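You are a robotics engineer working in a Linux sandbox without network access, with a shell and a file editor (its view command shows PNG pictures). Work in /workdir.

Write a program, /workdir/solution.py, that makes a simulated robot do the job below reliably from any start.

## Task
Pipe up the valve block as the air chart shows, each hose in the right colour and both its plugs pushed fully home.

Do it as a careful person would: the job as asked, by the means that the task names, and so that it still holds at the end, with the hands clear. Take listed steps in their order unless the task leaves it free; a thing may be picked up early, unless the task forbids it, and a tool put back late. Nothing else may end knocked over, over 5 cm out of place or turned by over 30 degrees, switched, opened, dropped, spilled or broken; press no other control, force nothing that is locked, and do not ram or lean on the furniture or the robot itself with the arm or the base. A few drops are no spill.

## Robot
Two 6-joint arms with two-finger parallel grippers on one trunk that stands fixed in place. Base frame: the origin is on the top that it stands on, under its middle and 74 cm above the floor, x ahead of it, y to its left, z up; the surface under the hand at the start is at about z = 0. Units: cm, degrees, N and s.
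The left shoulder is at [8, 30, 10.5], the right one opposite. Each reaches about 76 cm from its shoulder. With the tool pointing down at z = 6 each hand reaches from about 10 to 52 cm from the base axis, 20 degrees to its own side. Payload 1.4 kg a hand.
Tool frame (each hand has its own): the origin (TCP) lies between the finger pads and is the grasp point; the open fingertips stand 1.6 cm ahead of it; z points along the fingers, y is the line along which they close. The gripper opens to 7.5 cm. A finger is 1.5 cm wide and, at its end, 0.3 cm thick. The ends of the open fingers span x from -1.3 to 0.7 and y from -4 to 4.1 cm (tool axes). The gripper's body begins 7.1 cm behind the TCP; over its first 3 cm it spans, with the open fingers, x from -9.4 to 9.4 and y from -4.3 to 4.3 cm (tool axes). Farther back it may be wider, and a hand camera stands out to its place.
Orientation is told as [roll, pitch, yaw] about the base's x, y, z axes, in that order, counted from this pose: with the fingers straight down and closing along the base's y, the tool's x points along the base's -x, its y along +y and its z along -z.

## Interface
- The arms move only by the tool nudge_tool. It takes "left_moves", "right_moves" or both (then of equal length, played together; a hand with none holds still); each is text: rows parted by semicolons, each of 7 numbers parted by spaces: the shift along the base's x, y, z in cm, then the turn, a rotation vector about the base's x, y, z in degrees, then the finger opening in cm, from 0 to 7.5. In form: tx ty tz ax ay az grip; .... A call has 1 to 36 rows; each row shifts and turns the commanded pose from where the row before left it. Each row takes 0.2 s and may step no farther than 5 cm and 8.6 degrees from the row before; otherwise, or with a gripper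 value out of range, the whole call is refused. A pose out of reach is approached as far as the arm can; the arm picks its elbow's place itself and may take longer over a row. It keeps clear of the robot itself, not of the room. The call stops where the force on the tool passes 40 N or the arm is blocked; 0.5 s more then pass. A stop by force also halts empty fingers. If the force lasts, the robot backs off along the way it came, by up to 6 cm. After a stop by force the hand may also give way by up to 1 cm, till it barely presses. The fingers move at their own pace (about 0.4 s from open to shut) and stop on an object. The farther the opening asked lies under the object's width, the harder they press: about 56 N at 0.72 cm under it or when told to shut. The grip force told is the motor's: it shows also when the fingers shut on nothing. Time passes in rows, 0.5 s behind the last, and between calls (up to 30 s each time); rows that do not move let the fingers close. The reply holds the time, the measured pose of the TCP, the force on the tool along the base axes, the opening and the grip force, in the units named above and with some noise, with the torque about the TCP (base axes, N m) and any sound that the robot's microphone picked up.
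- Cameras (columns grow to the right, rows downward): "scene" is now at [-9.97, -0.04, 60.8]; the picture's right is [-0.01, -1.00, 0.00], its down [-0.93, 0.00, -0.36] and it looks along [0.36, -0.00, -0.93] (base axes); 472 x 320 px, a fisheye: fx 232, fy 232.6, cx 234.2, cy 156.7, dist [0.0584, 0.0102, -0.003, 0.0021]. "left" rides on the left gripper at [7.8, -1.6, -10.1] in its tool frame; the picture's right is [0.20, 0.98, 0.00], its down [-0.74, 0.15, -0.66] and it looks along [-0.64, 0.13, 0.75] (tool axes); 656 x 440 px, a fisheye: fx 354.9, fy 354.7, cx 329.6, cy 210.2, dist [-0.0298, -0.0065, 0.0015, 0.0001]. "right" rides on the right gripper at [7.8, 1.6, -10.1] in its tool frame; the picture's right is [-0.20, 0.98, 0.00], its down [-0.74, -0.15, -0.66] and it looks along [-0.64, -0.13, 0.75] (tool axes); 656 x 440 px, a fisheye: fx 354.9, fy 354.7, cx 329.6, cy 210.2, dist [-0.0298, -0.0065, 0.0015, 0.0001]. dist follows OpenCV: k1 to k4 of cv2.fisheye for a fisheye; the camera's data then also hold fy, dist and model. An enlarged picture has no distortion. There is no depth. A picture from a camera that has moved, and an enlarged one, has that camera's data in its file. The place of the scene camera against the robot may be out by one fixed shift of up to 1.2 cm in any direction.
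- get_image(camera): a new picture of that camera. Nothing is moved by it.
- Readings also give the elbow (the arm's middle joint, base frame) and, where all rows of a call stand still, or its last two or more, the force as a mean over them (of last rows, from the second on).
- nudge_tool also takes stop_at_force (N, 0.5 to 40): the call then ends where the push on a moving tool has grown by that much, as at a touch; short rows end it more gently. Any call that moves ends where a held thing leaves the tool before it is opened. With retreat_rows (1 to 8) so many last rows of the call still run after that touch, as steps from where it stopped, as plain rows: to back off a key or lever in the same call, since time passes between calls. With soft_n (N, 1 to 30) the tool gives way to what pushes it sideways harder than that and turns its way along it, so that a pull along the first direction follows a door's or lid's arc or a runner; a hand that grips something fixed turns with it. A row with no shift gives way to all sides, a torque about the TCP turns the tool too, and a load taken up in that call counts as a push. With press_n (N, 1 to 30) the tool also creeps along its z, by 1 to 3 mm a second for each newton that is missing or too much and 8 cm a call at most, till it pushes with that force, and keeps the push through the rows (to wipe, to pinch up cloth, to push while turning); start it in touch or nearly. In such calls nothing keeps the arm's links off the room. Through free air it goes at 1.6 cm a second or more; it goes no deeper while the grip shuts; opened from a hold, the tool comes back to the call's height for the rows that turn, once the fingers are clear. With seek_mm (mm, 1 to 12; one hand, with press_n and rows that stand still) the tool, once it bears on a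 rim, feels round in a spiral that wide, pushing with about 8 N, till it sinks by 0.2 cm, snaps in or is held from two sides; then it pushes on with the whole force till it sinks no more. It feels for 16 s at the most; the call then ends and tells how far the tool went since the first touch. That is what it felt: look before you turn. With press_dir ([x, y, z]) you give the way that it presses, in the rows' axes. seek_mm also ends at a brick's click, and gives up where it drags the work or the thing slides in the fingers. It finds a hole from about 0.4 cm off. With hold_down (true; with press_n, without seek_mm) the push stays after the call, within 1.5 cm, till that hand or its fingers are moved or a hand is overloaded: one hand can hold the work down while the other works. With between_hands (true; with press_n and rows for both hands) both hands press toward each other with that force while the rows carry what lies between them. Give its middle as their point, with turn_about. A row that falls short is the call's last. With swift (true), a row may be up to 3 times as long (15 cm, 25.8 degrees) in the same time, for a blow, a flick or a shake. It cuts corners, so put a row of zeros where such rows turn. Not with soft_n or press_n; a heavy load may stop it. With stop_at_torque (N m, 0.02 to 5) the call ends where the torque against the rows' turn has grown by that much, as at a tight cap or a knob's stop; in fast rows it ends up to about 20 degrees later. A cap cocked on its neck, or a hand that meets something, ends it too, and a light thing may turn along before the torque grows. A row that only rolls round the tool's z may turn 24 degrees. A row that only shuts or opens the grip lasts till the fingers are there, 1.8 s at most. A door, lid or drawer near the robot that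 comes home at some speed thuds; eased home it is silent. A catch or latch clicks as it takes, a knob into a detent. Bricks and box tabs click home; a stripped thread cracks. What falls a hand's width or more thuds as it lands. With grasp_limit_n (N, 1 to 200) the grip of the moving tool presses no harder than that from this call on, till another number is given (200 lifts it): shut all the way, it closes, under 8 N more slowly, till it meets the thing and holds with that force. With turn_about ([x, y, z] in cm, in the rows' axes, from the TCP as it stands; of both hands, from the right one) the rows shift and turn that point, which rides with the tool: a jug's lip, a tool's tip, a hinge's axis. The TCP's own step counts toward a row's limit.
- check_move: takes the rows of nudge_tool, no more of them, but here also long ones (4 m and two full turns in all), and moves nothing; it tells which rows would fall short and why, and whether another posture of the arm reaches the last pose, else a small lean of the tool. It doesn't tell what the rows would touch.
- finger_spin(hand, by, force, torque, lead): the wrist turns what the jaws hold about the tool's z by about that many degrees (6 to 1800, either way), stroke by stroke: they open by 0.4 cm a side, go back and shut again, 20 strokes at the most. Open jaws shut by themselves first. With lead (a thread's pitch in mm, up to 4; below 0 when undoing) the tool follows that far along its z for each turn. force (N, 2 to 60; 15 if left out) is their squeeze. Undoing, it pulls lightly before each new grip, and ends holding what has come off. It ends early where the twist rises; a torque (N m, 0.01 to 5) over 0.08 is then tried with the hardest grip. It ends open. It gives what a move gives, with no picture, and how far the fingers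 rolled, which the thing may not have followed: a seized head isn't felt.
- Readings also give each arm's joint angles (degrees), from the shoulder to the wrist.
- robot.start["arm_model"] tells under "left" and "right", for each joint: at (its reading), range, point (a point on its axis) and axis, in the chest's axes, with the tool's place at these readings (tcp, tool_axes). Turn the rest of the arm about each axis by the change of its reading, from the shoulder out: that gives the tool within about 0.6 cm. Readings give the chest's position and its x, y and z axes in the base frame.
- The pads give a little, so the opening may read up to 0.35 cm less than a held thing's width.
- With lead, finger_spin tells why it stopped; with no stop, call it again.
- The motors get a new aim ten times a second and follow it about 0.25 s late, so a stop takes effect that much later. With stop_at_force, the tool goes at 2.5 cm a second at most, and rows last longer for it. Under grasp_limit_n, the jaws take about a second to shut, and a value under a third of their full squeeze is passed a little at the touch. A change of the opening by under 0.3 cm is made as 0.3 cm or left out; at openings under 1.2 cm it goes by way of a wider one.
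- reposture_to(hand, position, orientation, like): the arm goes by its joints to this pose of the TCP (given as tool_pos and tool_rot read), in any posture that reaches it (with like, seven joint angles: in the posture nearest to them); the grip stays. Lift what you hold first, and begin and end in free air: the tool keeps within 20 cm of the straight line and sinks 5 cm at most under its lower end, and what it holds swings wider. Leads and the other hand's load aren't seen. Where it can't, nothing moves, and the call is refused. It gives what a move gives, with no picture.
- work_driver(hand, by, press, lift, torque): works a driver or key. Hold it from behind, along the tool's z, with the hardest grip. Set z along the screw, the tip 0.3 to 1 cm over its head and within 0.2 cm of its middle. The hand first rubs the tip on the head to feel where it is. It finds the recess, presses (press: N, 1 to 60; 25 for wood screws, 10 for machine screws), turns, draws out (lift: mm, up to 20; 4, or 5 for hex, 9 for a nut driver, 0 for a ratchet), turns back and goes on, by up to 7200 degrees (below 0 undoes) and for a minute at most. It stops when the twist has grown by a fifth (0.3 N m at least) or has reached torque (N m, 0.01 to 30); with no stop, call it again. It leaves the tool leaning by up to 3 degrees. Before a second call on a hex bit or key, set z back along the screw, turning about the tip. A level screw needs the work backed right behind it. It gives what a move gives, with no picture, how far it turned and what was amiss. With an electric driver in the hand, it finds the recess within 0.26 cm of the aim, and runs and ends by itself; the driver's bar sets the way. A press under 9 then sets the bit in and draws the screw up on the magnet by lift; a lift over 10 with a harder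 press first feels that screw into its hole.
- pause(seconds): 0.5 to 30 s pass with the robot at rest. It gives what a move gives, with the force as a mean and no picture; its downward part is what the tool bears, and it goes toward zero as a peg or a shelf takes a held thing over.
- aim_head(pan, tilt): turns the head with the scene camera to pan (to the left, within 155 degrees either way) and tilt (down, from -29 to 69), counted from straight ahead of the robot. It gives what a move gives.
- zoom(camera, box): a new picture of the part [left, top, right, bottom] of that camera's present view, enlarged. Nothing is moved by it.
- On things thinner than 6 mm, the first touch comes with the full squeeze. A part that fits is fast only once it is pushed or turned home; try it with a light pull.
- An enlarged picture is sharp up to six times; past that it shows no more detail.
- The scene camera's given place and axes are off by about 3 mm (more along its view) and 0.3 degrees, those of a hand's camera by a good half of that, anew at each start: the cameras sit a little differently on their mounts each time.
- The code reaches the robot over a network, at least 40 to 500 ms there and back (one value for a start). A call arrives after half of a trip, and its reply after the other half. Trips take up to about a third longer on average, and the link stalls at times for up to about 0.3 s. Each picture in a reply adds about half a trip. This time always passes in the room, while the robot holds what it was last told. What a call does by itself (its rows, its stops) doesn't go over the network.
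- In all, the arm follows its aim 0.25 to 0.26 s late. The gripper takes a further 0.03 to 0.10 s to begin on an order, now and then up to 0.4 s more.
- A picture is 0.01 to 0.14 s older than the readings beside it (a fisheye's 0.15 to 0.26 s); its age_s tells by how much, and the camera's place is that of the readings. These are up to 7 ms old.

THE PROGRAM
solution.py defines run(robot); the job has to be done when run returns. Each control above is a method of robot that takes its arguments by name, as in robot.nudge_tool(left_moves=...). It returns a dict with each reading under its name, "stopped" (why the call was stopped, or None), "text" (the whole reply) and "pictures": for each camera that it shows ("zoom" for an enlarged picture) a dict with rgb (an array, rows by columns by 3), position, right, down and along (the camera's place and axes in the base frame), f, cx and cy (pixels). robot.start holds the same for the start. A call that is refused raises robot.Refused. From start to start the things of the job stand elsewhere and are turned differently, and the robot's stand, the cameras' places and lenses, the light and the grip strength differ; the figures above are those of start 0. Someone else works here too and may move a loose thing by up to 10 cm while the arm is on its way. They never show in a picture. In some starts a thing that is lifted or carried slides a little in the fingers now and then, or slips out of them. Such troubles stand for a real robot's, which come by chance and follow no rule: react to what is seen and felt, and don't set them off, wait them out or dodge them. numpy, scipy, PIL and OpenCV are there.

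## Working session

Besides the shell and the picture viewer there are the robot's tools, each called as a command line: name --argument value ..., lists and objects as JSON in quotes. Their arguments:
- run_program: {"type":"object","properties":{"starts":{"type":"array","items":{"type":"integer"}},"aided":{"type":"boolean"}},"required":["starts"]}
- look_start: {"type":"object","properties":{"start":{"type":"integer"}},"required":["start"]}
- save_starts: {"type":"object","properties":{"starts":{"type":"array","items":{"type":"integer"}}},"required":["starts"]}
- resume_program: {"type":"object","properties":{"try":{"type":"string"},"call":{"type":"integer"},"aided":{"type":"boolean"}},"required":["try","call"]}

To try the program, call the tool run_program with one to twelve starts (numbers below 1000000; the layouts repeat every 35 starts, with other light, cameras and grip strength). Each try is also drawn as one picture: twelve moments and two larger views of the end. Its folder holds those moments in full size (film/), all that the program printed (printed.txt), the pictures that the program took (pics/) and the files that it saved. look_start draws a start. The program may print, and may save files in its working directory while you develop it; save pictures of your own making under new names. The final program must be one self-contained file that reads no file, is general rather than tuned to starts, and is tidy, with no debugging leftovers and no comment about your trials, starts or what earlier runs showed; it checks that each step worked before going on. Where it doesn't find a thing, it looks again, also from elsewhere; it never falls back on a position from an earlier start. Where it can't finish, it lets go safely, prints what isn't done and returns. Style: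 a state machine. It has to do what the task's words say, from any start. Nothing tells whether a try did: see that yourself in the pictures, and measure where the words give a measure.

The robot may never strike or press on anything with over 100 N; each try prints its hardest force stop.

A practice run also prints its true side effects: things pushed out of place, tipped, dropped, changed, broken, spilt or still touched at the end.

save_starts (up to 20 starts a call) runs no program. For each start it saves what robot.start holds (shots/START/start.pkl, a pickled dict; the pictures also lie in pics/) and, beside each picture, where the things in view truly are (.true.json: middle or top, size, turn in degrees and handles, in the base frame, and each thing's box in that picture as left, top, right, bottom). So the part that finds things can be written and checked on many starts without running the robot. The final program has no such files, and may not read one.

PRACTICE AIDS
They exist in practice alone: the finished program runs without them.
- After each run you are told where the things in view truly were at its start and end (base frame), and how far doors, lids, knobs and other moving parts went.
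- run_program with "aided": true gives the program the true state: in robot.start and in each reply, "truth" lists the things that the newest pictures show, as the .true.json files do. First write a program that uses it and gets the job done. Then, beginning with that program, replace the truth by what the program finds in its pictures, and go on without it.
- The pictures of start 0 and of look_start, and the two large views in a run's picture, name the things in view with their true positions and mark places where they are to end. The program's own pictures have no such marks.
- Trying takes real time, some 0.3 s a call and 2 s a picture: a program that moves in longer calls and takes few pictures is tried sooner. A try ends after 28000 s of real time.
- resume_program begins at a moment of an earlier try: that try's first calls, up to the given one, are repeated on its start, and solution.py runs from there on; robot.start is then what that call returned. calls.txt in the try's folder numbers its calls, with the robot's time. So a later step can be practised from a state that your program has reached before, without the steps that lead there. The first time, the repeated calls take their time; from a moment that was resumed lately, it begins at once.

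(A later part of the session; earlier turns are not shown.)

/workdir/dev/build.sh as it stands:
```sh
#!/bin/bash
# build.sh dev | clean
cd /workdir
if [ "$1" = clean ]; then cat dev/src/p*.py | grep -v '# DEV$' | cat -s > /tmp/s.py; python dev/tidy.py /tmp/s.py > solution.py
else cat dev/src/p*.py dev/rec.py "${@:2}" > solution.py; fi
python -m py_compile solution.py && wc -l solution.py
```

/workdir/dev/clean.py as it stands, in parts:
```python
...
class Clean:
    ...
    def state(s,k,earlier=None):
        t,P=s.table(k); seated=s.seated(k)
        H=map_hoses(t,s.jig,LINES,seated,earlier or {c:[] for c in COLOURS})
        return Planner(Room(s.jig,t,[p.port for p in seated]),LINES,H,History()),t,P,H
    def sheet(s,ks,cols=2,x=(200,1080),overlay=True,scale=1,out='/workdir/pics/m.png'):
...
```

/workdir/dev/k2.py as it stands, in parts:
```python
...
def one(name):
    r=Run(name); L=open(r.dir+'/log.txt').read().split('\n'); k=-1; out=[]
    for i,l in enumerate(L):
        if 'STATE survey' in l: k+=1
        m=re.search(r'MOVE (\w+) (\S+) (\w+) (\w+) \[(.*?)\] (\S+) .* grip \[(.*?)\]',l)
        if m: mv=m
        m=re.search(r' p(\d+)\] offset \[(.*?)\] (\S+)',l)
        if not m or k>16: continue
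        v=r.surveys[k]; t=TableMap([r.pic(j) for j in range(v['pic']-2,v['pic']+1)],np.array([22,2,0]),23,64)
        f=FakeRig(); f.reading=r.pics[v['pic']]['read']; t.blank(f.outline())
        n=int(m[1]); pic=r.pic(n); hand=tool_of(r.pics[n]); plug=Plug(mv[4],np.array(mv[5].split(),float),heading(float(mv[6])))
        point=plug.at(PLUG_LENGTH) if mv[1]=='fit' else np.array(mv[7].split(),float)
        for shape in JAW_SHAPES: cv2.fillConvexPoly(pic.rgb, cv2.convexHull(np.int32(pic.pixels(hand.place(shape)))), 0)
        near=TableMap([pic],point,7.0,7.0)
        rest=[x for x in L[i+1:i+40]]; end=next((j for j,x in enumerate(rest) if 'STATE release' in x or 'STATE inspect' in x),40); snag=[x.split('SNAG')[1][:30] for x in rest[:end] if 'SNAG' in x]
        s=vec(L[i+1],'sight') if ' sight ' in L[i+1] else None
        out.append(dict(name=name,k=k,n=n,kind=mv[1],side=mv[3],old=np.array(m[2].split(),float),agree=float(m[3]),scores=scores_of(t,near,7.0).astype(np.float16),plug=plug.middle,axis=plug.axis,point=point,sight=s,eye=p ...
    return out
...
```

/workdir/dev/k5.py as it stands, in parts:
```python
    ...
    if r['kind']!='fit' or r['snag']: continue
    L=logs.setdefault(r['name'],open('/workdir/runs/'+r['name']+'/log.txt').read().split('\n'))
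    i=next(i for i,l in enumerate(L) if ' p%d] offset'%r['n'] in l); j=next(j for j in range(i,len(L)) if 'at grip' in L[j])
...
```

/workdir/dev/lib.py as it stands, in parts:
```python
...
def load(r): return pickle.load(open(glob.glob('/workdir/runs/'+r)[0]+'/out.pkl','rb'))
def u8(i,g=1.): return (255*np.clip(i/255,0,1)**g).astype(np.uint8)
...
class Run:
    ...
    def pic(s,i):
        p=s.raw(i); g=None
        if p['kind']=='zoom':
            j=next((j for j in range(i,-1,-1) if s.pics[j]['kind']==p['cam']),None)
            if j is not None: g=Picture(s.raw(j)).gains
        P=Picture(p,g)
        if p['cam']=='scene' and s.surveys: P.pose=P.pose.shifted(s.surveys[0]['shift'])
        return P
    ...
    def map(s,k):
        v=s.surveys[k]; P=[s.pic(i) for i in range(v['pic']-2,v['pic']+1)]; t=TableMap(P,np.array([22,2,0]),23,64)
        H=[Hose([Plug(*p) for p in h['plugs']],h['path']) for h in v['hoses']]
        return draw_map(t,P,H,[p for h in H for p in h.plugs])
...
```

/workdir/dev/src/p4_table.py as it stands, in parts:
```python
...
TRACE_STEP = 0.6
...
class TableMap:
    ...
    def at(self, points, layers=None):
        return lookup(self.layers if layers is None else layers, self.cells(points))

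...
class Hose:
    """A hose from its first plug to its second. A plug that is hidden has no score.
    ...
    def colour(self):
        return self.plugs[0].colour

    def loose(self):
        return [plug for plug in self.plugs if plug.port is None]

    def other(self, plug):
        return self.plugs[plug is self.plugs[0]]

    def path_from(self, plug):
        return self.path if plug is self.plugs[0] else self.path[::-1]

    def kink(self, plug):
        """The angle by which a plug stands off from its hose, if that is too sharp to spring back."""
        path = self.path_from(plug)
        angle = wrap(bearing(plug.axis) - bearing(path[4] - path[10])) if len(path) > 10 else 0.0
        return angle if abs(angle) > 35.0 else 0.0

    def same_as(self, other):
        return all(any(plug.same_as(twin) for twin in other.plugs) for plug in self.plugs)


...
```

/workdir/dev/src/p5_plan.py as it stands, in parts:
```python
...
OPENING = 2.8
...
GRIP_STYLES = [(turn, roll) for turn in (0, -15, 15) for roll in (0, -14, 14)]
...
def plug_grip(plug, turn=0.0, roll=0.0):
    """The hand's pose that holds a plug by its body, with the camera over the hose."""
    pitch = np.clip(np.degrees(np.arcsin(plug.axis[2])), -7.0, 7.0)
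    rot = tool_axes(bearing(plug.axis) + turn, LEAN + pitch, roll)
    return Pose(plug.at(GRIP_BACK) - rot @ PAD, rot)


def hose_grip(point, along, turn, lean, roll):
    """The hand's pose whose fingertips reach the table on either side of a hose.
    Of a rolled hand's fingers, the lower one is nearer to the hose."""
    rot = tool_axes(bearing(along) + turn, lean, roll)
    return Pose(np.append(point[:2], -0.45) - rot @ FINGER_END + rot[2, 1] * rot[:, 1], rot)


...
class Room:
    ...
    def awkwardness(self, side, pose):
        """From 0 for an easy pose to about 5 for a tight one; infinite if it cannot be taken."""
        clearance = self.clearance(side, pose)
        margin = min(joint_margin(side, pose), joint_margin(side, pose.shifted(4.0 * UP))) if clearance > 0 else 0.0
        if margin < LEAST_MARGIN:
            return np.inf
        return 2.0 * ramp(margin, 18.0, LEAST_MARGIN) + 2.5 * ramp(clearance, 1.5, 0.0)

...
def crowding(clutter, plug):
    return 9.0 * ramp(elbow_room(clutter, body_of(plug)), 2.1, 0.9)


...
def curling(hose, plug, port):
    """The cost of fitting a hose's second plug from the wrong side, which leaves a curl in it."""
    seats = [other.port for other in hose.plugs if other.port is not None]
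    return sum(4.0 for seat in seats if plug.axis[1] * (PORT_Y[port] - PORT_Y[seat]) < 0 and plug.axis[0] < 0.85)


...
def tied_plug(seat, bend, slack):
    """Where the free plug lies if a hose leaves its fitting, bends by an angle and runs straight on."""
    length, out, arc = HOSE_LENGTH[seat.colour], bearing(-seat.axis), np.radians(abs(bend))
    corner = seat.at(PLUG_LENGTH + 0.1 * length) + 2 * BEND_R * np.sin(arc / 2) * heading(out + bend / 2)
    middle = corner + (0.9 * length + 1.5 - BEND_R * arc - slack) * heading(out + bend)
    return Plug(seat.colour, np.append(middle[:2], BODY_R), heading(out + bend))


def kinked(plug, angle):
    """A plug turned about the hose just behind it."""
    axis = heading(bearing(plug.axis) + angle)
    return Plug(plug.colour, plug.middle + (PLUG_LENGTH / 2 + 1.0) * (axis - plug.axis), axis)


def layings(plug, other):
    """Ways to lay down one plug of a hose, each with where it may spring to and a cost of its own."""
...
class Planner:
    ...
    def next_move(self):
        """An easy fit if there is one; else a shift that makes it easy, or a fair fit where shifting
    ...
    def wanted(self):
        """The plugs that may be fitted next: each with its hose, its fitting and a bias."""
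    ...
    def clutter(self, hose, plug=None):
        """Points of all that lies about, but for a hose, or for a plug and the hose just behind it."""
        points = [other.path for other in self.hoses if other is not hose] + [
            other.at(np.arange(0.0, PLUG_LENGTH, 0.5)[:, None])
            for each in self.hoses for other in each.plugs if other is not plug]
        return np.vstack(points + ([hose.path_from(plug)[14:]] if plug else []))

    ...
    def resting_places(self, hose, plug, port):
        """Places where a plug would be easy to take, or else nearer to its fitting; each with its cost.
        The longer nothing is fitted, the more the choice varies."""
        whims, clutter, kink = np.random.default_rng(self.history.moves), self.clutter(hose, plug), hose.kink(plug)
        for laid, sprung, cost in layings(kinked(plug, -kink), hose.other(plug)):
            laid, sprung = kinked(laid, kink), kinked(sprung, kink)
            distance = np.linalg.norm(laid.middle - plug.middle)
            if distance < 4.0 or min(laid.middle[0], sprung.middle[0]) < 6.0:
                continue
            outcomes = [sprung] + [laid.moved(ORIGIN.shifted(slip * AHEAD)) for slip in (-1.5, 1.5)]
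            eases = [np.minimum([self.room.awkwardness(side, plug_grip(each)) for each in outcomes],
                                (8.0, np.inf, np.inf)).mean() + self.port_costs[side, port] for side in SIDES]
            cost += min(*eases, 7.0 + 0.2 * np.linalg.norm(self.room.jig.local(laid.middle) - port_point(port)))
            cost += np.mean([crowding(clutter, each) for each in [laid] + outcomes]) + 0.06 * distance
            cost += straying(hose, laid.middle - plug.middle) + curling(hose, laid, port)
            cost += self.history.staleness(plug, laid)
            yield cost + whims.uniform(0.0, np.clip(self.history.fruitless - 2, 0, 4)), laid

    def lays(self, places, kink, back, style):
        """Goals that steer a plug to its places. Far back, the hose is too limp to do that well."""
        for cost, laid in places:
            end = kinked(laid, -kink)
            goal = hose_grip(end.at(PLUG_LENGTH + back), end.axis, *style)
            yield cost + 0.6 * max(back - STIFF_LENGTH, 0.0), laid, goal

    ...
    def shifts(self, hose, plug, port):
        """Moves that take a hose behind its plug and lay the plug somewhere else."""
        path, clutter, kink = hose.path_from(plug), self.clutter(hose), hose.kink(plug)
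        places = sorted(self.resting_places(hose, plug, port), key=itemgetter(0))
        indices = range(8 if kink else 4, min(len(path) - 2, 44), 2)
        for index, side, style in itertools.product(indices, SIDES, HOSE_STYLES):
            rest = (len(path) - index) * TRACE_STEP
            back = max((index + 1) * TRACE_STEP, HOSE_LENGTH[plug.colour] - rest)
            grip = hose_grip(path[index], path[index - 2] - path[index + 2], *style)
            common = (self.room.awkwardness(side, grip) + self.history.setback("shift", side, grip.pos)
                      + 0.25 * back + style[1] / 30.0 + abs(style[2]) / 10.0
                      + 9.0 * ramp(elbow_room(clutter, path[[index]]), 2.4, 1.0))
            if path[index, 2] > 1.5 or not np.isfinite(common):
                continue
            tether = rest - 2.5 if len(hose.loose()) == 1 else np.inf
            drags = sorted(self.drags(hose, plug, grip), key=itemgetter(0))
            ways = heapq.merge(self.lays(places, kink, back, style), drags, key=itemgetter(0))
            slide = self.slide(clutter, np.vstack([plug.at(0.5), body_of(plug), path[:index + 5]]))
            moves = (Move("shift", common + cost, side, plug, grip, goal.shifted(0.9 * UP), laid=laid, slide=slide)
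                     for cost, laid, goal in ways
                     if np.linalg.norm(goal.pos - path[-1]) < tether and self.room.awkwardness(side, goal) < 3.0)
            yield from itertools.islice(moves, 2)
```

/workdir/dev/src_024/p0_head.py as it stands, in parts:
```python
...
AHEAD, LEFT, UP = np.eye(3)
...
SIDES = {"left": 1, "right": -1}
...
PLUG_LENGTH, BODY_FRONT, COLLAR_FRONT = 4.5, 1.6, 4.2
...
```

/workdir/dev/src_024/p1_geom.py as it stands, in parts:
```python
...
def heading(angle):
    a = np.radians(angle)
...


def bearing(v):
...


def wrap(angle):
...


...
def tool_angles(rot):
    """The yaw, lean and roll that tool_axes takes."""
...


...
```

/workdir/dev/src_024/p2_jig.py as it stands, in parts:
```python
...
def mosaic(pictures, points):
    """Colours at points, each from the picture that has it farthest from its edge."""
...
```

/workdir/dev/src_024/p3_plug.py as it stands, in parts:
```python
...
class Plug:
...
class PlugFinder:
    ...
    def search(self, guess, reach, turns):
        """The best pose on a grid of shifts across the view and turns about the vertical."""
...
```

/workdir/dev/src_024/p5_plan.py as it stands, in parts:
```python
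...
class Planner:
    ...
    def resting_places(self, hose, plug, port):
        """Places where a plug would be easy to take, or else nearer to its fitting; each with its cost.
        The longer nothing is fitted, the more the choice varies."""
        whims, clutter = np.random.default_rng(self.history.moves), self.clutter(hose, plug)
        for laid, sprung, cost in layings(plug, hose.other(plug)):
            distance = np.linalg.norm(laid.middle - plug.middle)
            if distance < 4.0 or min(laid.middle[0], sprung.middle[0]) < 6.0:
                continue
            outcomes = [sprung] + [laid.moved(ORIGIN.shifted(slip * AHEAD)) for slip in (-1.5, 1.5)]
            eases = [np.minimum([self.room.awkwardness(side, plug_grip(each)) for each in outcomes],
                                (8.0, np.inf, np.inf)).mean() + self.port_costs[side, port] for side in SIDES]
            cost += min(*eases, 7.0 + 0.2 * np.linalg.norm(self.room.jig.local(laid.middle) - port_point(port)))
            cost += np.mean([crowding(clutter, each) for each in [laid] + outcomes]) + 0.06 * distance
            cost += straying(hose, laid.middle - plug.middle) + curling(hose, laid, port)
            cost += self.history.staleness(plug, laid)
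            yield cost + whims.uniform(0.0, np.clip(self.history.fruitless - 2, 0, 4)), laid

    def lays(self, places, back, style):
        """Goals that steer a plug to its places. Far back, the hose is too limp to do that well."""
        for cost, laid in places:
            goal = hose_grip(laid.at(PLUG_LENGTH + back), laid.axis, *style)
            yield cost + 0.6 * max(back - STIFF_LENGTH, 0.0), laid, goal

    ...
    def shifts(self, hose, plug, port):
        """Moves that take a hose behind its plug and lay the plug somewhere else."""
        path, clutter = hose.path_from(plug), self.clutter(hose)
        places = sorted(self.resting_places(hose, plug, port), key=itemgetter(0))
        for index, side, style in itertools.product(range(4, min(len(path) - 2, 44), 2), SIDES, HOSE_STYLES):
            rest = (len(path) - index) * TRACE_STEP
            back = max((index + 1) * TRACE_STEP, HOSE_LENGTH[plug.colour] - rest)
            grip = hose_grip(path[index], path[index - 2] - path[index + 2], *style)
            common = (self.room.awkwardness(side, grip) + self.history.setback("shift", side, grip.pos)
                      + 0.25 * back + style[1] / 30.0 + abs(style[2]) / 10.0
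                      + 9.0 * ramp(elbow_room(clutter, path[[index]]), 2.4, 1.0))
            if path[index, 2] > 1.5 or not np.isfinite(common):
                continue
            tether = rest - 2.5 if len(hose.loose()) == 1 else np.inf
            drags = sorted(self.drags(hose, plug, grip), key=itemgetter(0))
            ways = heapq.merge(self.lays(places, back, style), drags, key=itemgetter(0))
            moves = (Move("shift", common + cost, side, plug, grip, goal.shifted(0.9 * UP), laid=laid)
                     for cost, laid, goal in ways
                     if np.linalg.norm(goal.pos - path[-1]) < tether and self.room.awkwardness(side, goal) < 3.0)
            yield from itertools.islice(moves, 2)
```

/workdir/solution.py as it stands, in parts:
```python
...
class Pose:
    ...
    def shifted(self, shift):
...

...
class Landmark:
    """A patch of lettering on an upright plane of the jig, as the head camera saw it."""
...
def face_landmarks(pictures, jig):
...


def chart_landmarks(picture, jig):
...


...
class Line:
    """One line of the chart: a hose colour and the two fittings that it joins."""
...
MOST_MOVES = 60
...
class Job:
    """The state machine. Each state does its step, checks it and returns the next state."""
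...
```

View /workdir/pics/m.png

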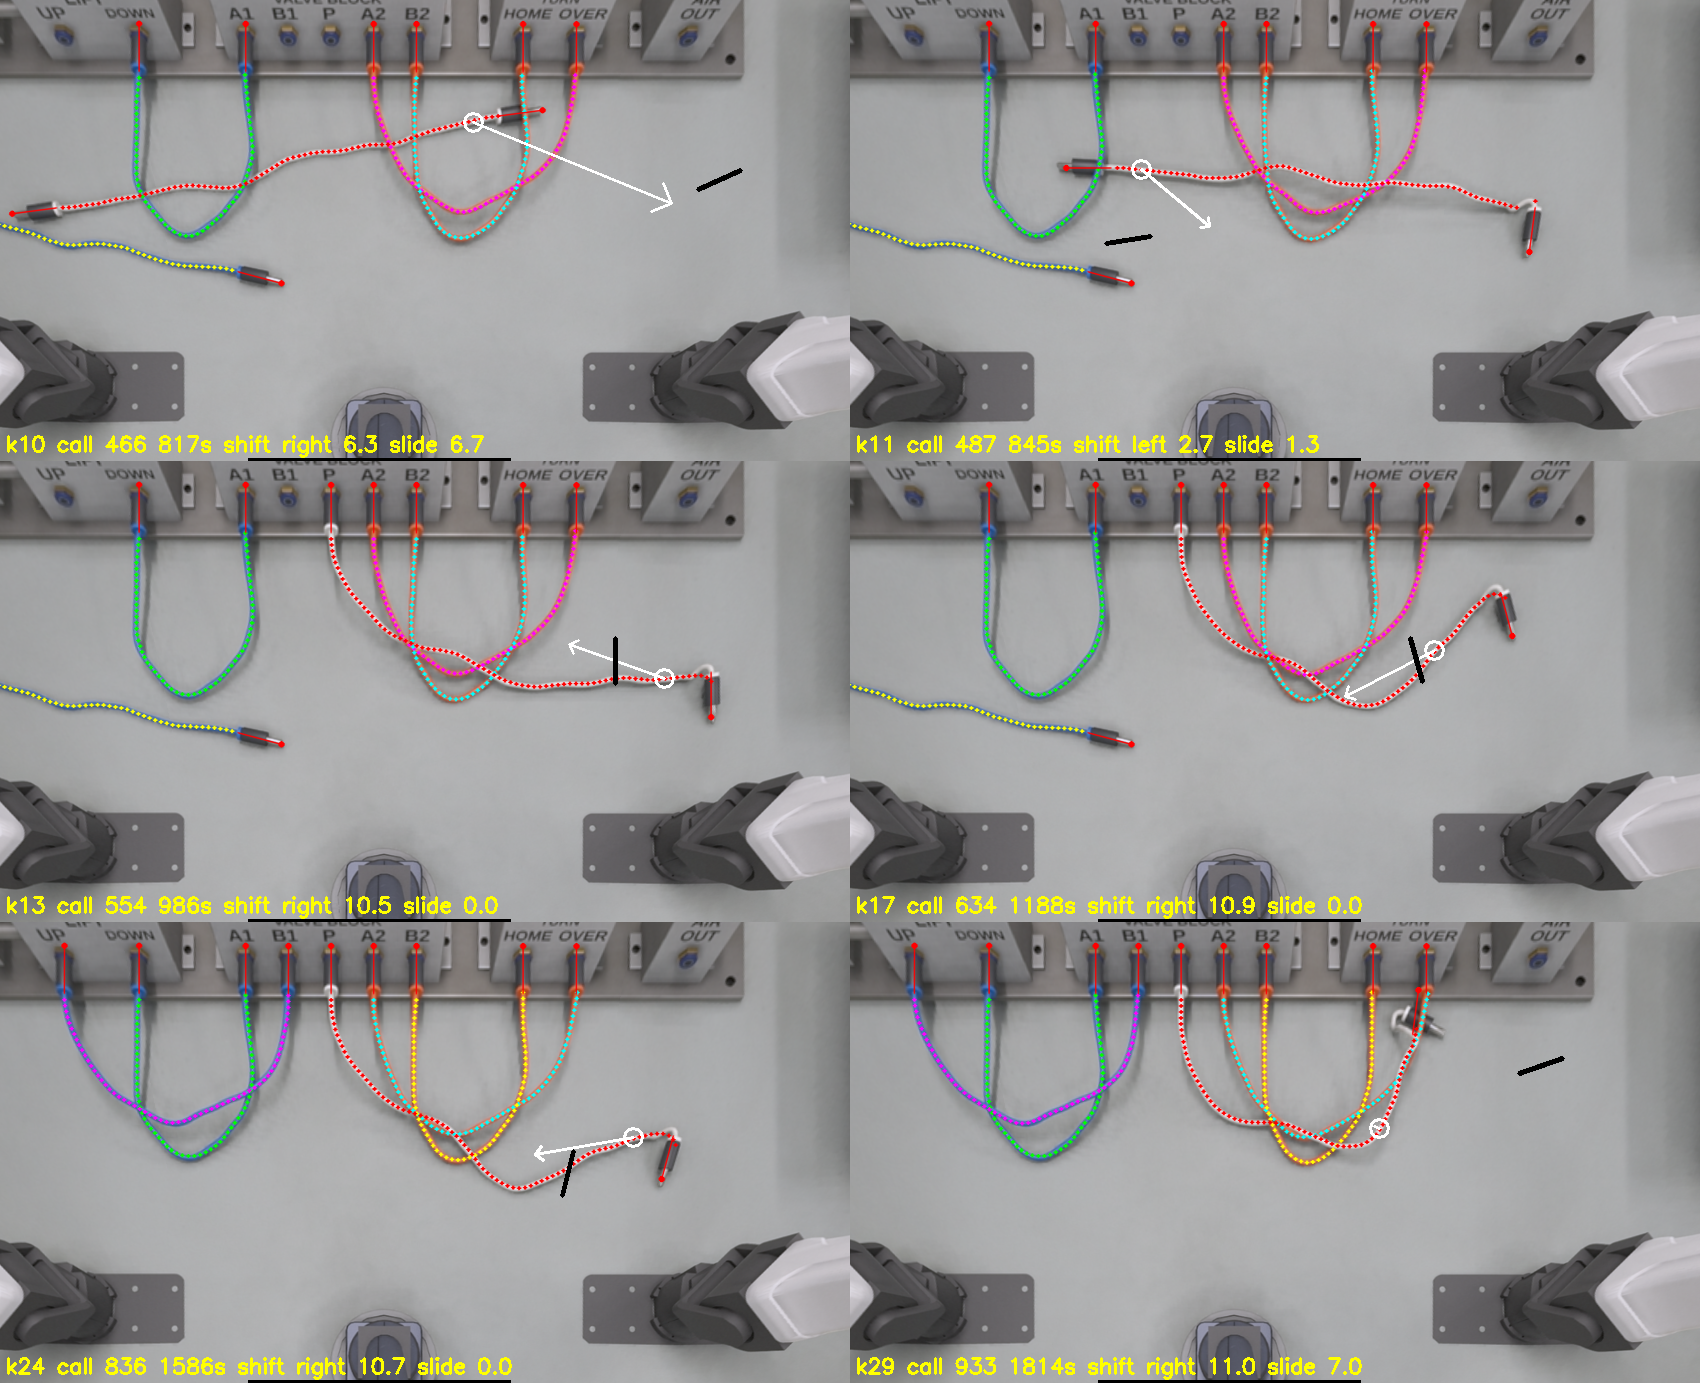

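```bash
cd /workdir/dev; cat > k6.py <<'E'
from clean import *
c=Clean('024_start289'); pl,t,P,H=c.state(int(sys.argv[1]))
hose,plug,port,b=min(pl.wanted(),key=lambda w:w[3]); kink=hose.kink(plug); print(kink,{s:pl.port_costs[s,port] for s in SIDES}); cl=pl.clutter(hose,plug)
for bend in range(-140,141,10):
    l=kinked(tied_plug(hose.other(plug),bend,0),kink); s=kinked(tied_plug(hose.other(plug),.94*bend,0),kink)
    print(bend,l.middle[:2],round(bearing(l.axis)),'awk %.1f %.1f'%(pl.room.awkwardness('right',plug_grip(l)),min(pl.room.awkwardness('right',plug_grip(l,*st)) for st in GRIP_STYLES)),'left %.1f'%pl.room.awkwardness('left',plug_grip(l)),'crowd %.1f'%crowding(cl,l),'curl',curling(hose,l,port))
print('right-hand graspable bearings')
for x in (30,24,18,12):
    for y in (10,0,-10,-20,-30):
        print((x,y),''.join('#' if min(pl.room.awkwardness('right',plug_grip(Plug('w',np.array([x,y,.7]),heading(a)),*st)) for st in GRIP_STYLES[::3])<5 else '.' for a in range(-180,180,15)),end='  ')
    print()
E
python k6.py 13
```

```text
-95.94259072609736 {'left': np.float64(inf), 'right': np.float64(0.0)}
-140 [39.7 28.9] -56 awk inf inf left inf crowd 0.0 curl 0
-130 [37.92 31.47] -46 awk inf inf left inf crowd 0.0 curl 0
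-120 [35.5  33.85] -36 awk inf inf left inf crowd 0.0 curl 0
-110 [32.45 35.9 ] -26 awk inf inf left 0.0 crowd 0.0 curl 0
-100 [28.83 37.45] -16 awk inf inf left 0.0 crowd 0.0 curl 0
-90 [24.73 38.38] -6 awk inf inf left inf crowd 9.0 curl 0
-80 [20.25 38.55] 4 awk inf inf left inf crowd 2.5 curl 0
-70 [15.54 37.87] 14 awk inf inf left inf crowd 0.0 curl 0
-60 [10.78 36.27] 24 awk inf inf left inf crowd 0.0 curl 0
-50 [ 6.14 33.72] 34 awk inf inf left inf crowd 0.0 curl 4.0
-40 [ 1.82 30.2 ] 44 awk inf inf left inf crowd 0.0 curl 4.0
-30 [-1.98 25.76] 54 awk 1.8 0.0 left inf crowd 0.0 curl 4.0
-20 [-5.06 20.48] 64 awk 0.0 0.0 left inf crowd 0.0 curl 4.0
-10 [-7.26 14.48] 74 awk 0.3 0.0 left inf crowd 0.0 curl 4.0
0 [-8.4   7.91] 84 awk inf 0.0 left inf crowd 0.0 curl 4.0
10 [-8.39  1.25] 94 awk inf 0.0 left inf crowd 0.0 curl 4.0
20 [-7.3  -5.04] 104 awk inf 0.0 left inf crowd 0.0 curl 4.0
30 [ -5.25 -10.8 ] 114 awk inf 0.0 left inf crowd 0.0 curl 4.0
40 [ -2.38 -15.9 ] 124 awk inf inf left inf crowd 0.0 curl 4.0
50 [  1.13 -20.22] 134 awk inf inf left inf crowd 0.0 curl 4.0
60 [  5.12 -23.71] 144 awk inf inf left inf crowd 0.0 curl 4.0
70 [  9.4  -26.34] 154 awk inf inf left inf crowd 0.0 curl 4.0
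80 [ 13.81 -28.11] 164 awk inf inf left inf crowd 0.0 curl 4.0
90 [ 18.19 -29.07] 174 awk inf inf left inf crowd 0.0 curl 4.0
100 [ 22.4  -29.28] -176 awk inf inf left inf crowd 0.0 curl 0
110 [ 26.31 -28.82] -166 awk inf inf left inf crowd 0.0 curl 0
120 [ 29.84 -27.8 ] -156 awk inf inf left inf crowd 0.0 curl 0
130 [ 32.91 -26.35] -146 awk inf inf left inf crowd 0.0 curl 0
140 [ 35.49 -24.58] -136 awk inf inf left inf crowd 0.0 curl 0
right-hand graspable bearings
(30, 10) ..........##########....  (30, 0) ........############....  (30, -10) ........############....  (30, -20) .......##############...  (30, -30) ......############......  
(24, 10) ..........############..  (24, 0) .........#############..  (24, -10) ........##############..  (24, -20) ........#####..######...  (24, -30) ......#####....###......  
(18, 10) ..........###...#######.  (18, 0) ..............##########  (18, -10) ............####.######.  (18, -20) .........####....####...  (18, -30) ........................  
(12, 10) #..........##....#######  (12, 0) #...............########  (12, -10) ............#####.######  (12, -20) ........................  (12, -30) ........................  
```

```bash
cd /workdir/dev; ./build.sh dev; cp -r src src_025; timeout 500 python replay.py '022_start184' | cut -c1-160
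```

```text
2073 solution.py
start184  0 n0 fit 2.1 left blue (33,42) 1 (-15, -14) 0.1s   
start184  1 n1 shift 4.8 left blue (36,4) None [30.42 13.46]>[22.85  8.66] [-40.  36.   0.] 0.4s   
start184  2 n1 shift 1.7 left blue (30,2) None [25.45  5.19]>[24.26  3.23] [-36.   8.   0.] 0.7s   
start184  3 n1 fit 0.1 left blue (25,-3) 2 (0, 0) 0.1s   
start184  4 n2 fit 2.1 right orange (35,-39) 7 (15, 14) 0.1s   
start184  5 n3 shift 3.9 right orange (35,5) None [27.21  1.81]>[15.68  3.51] [24. 22.  0.] 0.7s   
start184  6 n3 fit 0.1 right orange (12,11) 6 (0, 0) 0.0s   
start184  7 n4 fit 1.0 right orange (33,9) 5 (0, -14) 0.0s   
start184  8 n5 fit 0.5 right orange (27,-27) 8 (0, 0) 0.0s   
start184  9 n6 shift 6.7 right white (33,-13) None [32.18 -5.96]>[ 23.69 -29.76] [104.   8. -21.] 0.7s   
start184 10 n6 shift 5.1 right white (34,-13) None [32.43 -8.23]>[ 26.24 -31.26] [110.   8. -21.] 0.7s   
start184 11 n6 shift 5.4 right white (34,-13) None [32.12 -7.22]>[ 26.15 -30.06] [111.   8. -21.] 0.7s   
start184 12 n6 shift 1.8 left white (27,13) None [26.6   8.06]>[21.84  6.98] [-93.   8.   0.] 0.8s   
start184 13 n6 shift 1.8 left white (27,13) None [26.6   8.06]>[21.84  6.98] [-93.   8.   0.] 0.7s   
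start184 14 n7 shift 11.4 right white (22,-31) None [ 24.86 -25.14]>[ 22.79 -15.36] [102.   8.   0.] 0.4s   
start184 15 n7 shift 10.8 right white (28,-32) None [ 26.8  -24.31]>[ 25.15 -14.45] [-54.   8.   0.] 0.4s   
start184 16 n7 fit 1.3 right white (29,-33) 9 (15, 0) 0.0s   
start184 17 n8 fit 0.0 left blue (17,13) 3 (0, 0) 0.0s   
start184 18 n9 fit 4.1 left blue (19,38) 0 (0, 14) 0.0s   
```

```bash
cd /workdir/dev; cat > k7.py <<'E'
from replay import *
ims=[]
for name,ks in eval(sys.argv[1]):
    r=Run(name); L=[l for l in open(r.dir+'/log.txt') if 'MOVE' in l or 'STATE survey' in l]; k=-1; mv={}
    for l in L:
        if 'STATE' in l: k+=1
        else: mv[k]=np.array(re.search(r'grip \[(.*?)\]',l)[1].split(),float)
    for k,c in ks:
        v=r.surveys[k]; P=[r.pic(i) for i in range(v['pic']-2,v['pic']+1)]
        pts=sheet(np.array([*c,0.6]),-LEFT,-AHEAD,9,9,0.05); im=u8(mosaic(P,pts),0.8).copy()
        g=mv[k]; cv2.circle(im,(int((c[1]-g[1]+9)/.05),int((c[0]-g[0]+9)/.05)),12,(255,0,0),2); cv2.putText(im,'%s %d'%(name,k),(5,20),0,.6,(255,255,0),2); ims.append(im)
while len(ims)%5: ims.append(ims[0]*0)
cv2.imwrite('/workdir/pics/m.png',np.vstack([np.hstack(ims[i:i+5]) for i in range(0,len(ims),5)])[...,::-1])
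E
python k7.py "[('022_start184',[(11,(32,-10)),(12,(23,-28)),(14,(23,-28)),(15,(27,-29)),(16,(27,-29))]),('021_start154',[(10,(28,-2)),(11,(31,-14)),(17,(25,-3)),(19,(28,-14)),(20,(26,-22))])]"
```

```text
(no output)
```

View /workdir/pics/m.png

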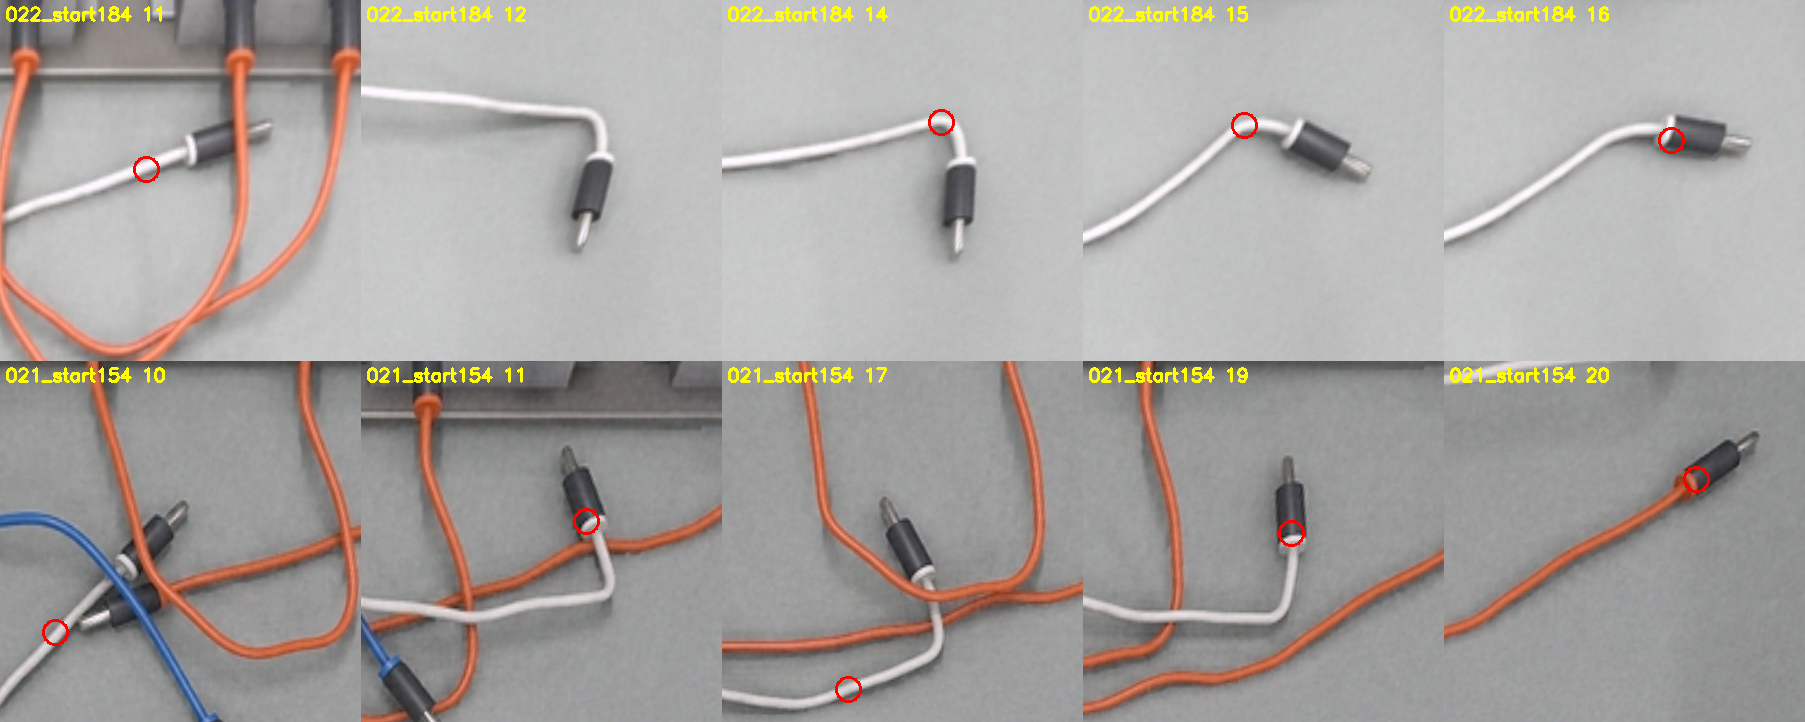

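```bash
cd /workdir/dev; python - <<'E'
def sub(p,old,new):
    s=open(p).read(); assert s.count(old)==1,(p,old); open(p,'w').write(s.replace(old,new))
import glob
p4=glob.glob('src/p4*')[0]; p5='src/p5_plan.py'; p7='src/p7_job.py'
s=open(p4).read(); a=s.index('    def kink('); b=s.index('    def same_as(self, other):\n        return all(')
s=s[:a]+'''    def kinks(self, plug):
        """The index, counted from a plug, of a bend close behind it that is too sharp to spring back."""
        points = np.vstack([plug.at(PLUG_LENGTH - TRACE_STEP * np.array([[2], [1], [0]])), self.path_from(plug)[:12]])
        bearings = np.array([bearing(chord) for chord in points[3:] - points[:-3]])
        bends = np.abs(wrap(bearings[3:] - bearings[:-3]))
        return [max(int(bends.argmax()), 2)] if plug.score and bends.max(initial=0.0) > 42.0 else []

'''+s[b:]
open(p4,'w').write(s)
sub(p5,'''def kinked(plug, angle):
    """A plug turned about the hose just behind it."""
    axis = heading(bearing(plug.axis) + angle)
    return Plug(plug.colour, plug.middle + (PLUG_LENGTH / 2 + 1.0) * (axis - plug.axis), axis)


''','')
sub(p5,'''        whims, clutter, kink = np.random.default_rng(self.history.moves), self.clutter(hose, plug), hose.kink(plug)
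        for laid, sprung, cost in layings(kinked(plug, -kink), hose.other(plug)):
            laid, sprung = kinked(laid, kink), kinked(sprung, kink)
''','''        whims, clutter = np.random.default_rng(self.history.moves), self.clutter(hose, plug)
        for laid, sprung, cost in layings(plug, hose.other(plug)):
''')
sub(p5,'''    def lays(self, places, kink, back, style):''','''    def lays(self, places, back, style):''')
sub(p5,'''            end = kinked(laid, -kink)
            goal = hose_grip(end.at(PLUG_LENGTH + back), end.axis, *style)
''','''            goal = hose_grip(laid.at(PLUG_LENGTH + back), laid.axis, *style)
''')
sub(p5,"self.lays(places, kink, back, style)","self.lays(places, back, style)")
sub(p5,'''        """Moves that take a hose behind its plug and lay the plug somewhere else."""
        path, clutter, kink = hose.path_from(plug), self.clutter(hose), hose.kink(plug)
''','''        """Moves that take a hose behind its plug and lay the plug somewhere else.
        A kinked hose is best taken at the kink, which the fingers then press flatter."""
        path, clutter, kinks = hose.path_from(plug), self.clutter(hose), hose.kinks(plug)
''')
sub(p5,"indices = range(8 if kink else 4, min(len(path) - 2, 44), 2)","indices = sorted({*kinks, *range(4, min(len(path) - 2, 44), 2)})")
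sub(p5,"                      + 0.25 * back + style[1] / 30.0 + abs(style[2]) / 10.0\n","                      + 0.25 * back + style[1] / 30.0 + abs(style[2]) / 10.0 - 4.0 * (index in kinks)\n")
E
cat > k8.py <<'E'
from clean import *
n=0
for d in sorted(g for n in '021_*,022_*,023_*'.split(',') for g in glob.glob('/workdir/runs/'+n)):
    S=pickle.load(open(d+'/rec.pkl','rb'))['surveys']; out=[]
    for k,v in enumerate(S):
        for h in v['hoses']:
            H=Hose([Plug(*p) for p in h['plugs']],h['path'])
            for p in H.loose():
                n+=1
                if H.kinks(p): out.append('%d%s%s'%(k,p.colour[0],H.kinks(p)))
    if out: print(d[14:],*out)
print(n)
c=Clean('024_start289')
for k in (11,13,17,20,24,27):
    pl,t,P,H=c.state(k); h=[h for h in H if h.colour=='white'][0]; m=pl.next_move(); print(k,[h.kinks(p) for p in h.loose()],m.kind,m.plug.colour,m.grip.pos,tool_angles(m.grip.rot),m.cost)
c.sheet([13,17,20,24],2,(600,1130),True,1.7)
E
python k8.py; sed -n '/^class Landmark/,/^def /p' src/p2* | head -24
```

```text
021_start154 11w[5] 12w[6] 13w[5] 15w[6] 16w[5] 17w[6] 18w[7] 19w[5]
022_start184 12w[2] 13w[2] 14w[2] 15w[2]
022_start189 14b[8] 26b[2]
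023_start225 12o[2] 13o[2] 14o[2]
2635
11 [[2], []] shift white [28.06  8.85  1.18] [-96.   8.   0.] 2.6769175771059013
13 [[2]] shift white [ 23.42 -29.75   1.18] [-84.06   8.     0.  ] 1.8353527699679792
17 [[2]] shift white [ 29.91 -23.91   1.02] [-45.06  36.     0.  ] 2.6172839803950736
20 [[2]] shift white [ 27.15 -25.02   1.18] [-58.56   8.     0.  ] 1.6883273614406222
24 [[2]] shift white [ 23.71 -26.55   1.18] [-78.06   8.     0.  ] 1.8788712233041838
27 [[2]] shift white [ 28.25 -22.66   1.15] [-43.56  22.     0.  ] 2.415477646426792
class Landmark:
    """A patch of lettering on an upright plane of the jig, as the head camera saw it."""
    centre: np.ndarray
    down: np.ndarray
    step: float
    patch: np.ndarray

    def scores(self, picture, camera, reach):
        cells = round(reach / self.step)
        if not picture.inside(picture.pixels(self.centre, camera), 8):
            return np.zeros((2 * cells + 1,) * 2, np.float32)
        half = (len(self.patch) // 2 + cells) * self.step
        view = picture.colours(sheet(self.centre, -LEFT, self.down, half, half, self.step), camera)
        return cv2.matchTemplate(blur(brightness(view), 1.0), self.patch, cv2.TM_CCOEFF_NORMED)

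    def find(self, picture, camera, reach):
        scores = self.scores(picture, camera, reach)
        place, score = best_match(scores)
        shift = (place - (np.array(scores.shape[::-1]) - 1) / 2) * self.step
        return self.centre - shift[0] * LEFT + shift[1] * self.down, score


def pick_landmarks(pictures, jig, points, down, step, half, spacing):
```

View /workdir/pics/m.png

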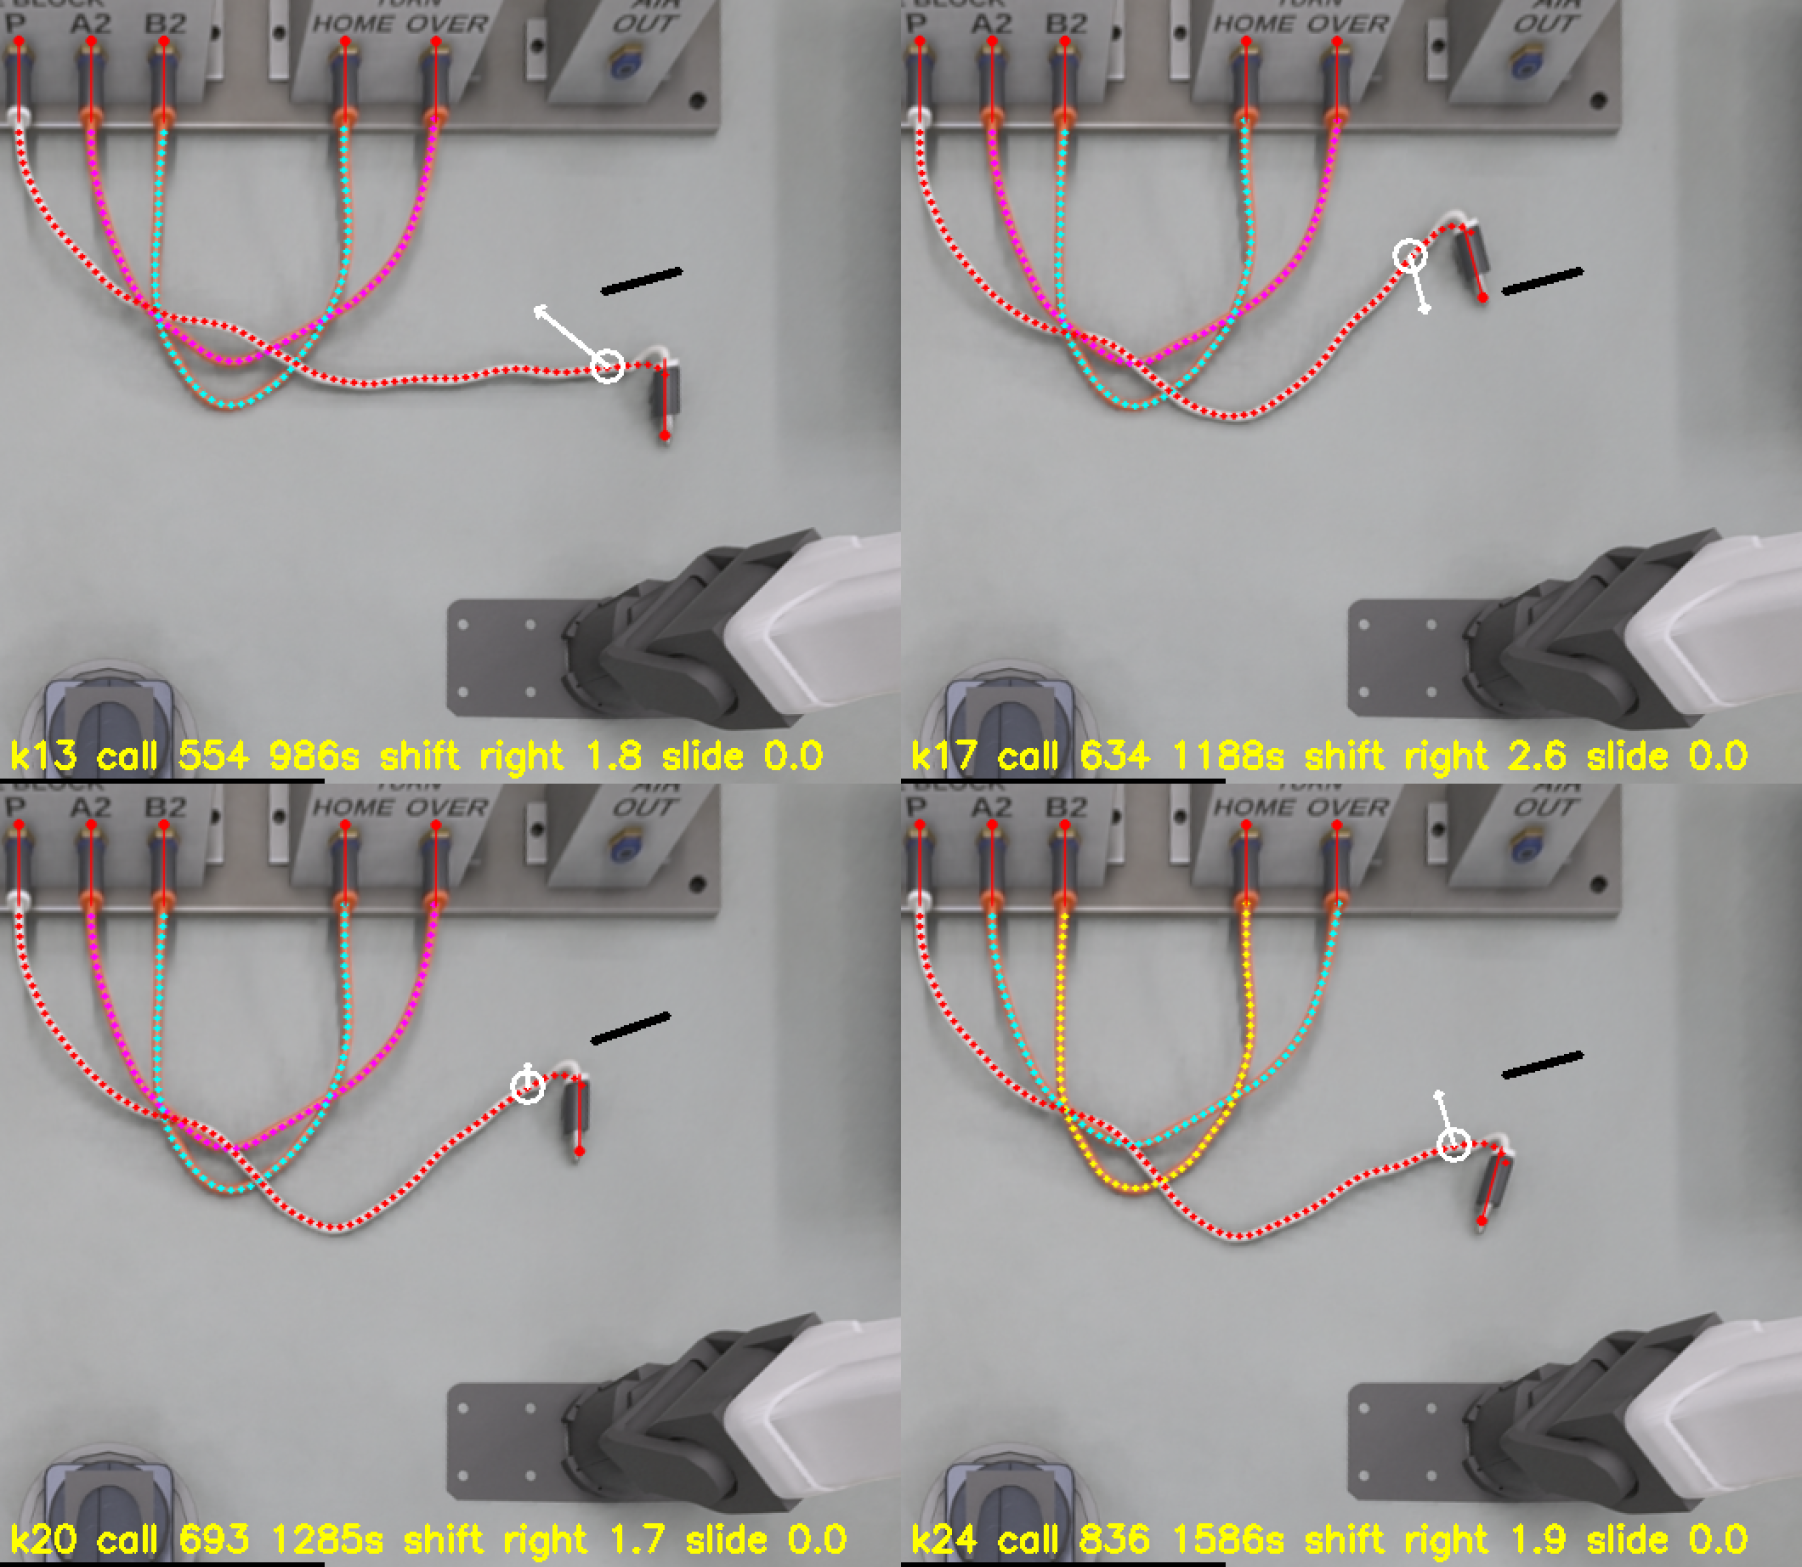

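```bash
cd /workdir/dev; sed -i 's/- 4.0 \* (index in kinks)/- 10.0 * (index in kinks)/' src/p5_plan.py; cat > mkshim.py <<'E'
from clean import *
import base64,zlib
c=Clean(sys.argv[1]); sh=c.shift; c.shift=np.zeros(3); P=[c.pic(n) for n in c.head[:7]]; jig=c.jig.shifted(-sh)
f=lambda M:[(m.centre.tolist(),np.asarray(m.down).tolist(),float(m.step),m.patch.round(2).tolist()) for m in M]
d=dict(jig=(c.jig.pos.tolist(),c.jig.rot.tolist()),shift=sh.tolist(),face=f(face_landmarks(P[3:6],jig)),chart=f(chart_landmarks(P[6],jig)))
open('shim.py','w').write('''
import base64 as _b, zlib as _z, json as _j
_D=_j.loads(_z.decompress(_b.b64decode(%r)))
_init=Job.__init__
def _resume(self,robot):
    if robot.start["time_s"]<100: return _init(self,robot)
    robot.start=dict(robot.start); robot.start["pictures"]={c:robot.get_image(camera=c)["pictures"][c] for c in ("scene","left","right")}
    _init(self,robot); g=lambda M:[Landmark(np.array(a),np.array(b),s,np.array(p,np.float32)) for a,b,s,p in M]
    self.jig=Pose(*map(np.array,_D["jig"])); self.rig.head_shift=np.array(_D["shift"]); self.face_marks=g(_D["face"]); self.chart_marks=g(_D["chart"]); self.head_aim=(0,52)
    self.lines=[Line("white",(4,9)),Line("blue",(1,2)),Line("blue",(0,3)),Line("orange",(5,8)),Line("orange",(6,7))]
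    self.home={p:1.3 for p in range(10)}; self.history.moves=MOST_MOVES-%s
    for s in SIDES: self.rig.grip[s]=OPENING
    def unfold():
        del self.unfold
        return self.check_fittings
    self.unfold=unfold
Job.__init__=_resume
'''%(base64.b64encode(zlib.compress(json.dumps(d).encode())).decode(),sys.argv[2]))
for k in (13,17,24):
    c.shift=sh; pl,t,P,H=c.state(k); m=pl.next_move(); print(k,m.kind,m.plug.colour,m.grip.pos,tool_angles(m.grip.rot),m.cost)
E
python mkshim.py 024_start289 8; ./build.sh dev dev/shim.py; ls -la ../solution.py; sed -n '515,530p' ../runs/024_start289/calls.txt | tr '\n' ';'
```

```text
13 shift white [ 23.58 -32.14   1.18] [-103.38    8.      0.  ] 0.23535276996797938
17 shift white [ 31.75 -26.42   1.18] [-85.44   8.     0.  ] 1.2789574484036197
24 shift white [ 23.74 -28.77   1.18] [58.56  8.    0.  ] 0.2788712233041838
2084 solution.py
-rw-r--r-- 1 agent agent 569252 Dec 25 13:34 ../solution.py
515 895.5 s nudge_tool;516 896.6 s nudge_tool;517 897.8 s nudge_tool;518 899.0 s nudge_tool;519 906.6 s nudge_tool;520 908.6 s nudge_tool;521 909.8 s nudge_tool;522 917.7 s nudge_tool;523 921.3 s nudge_tool;524 921.4 s zoom;525 921.5 s zoom;526 921.6 s zoom;527 922.1 s zoom;528 922.3 s zoom;529 922.4 s zoom;530 933.6 s nudge_tool;
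```

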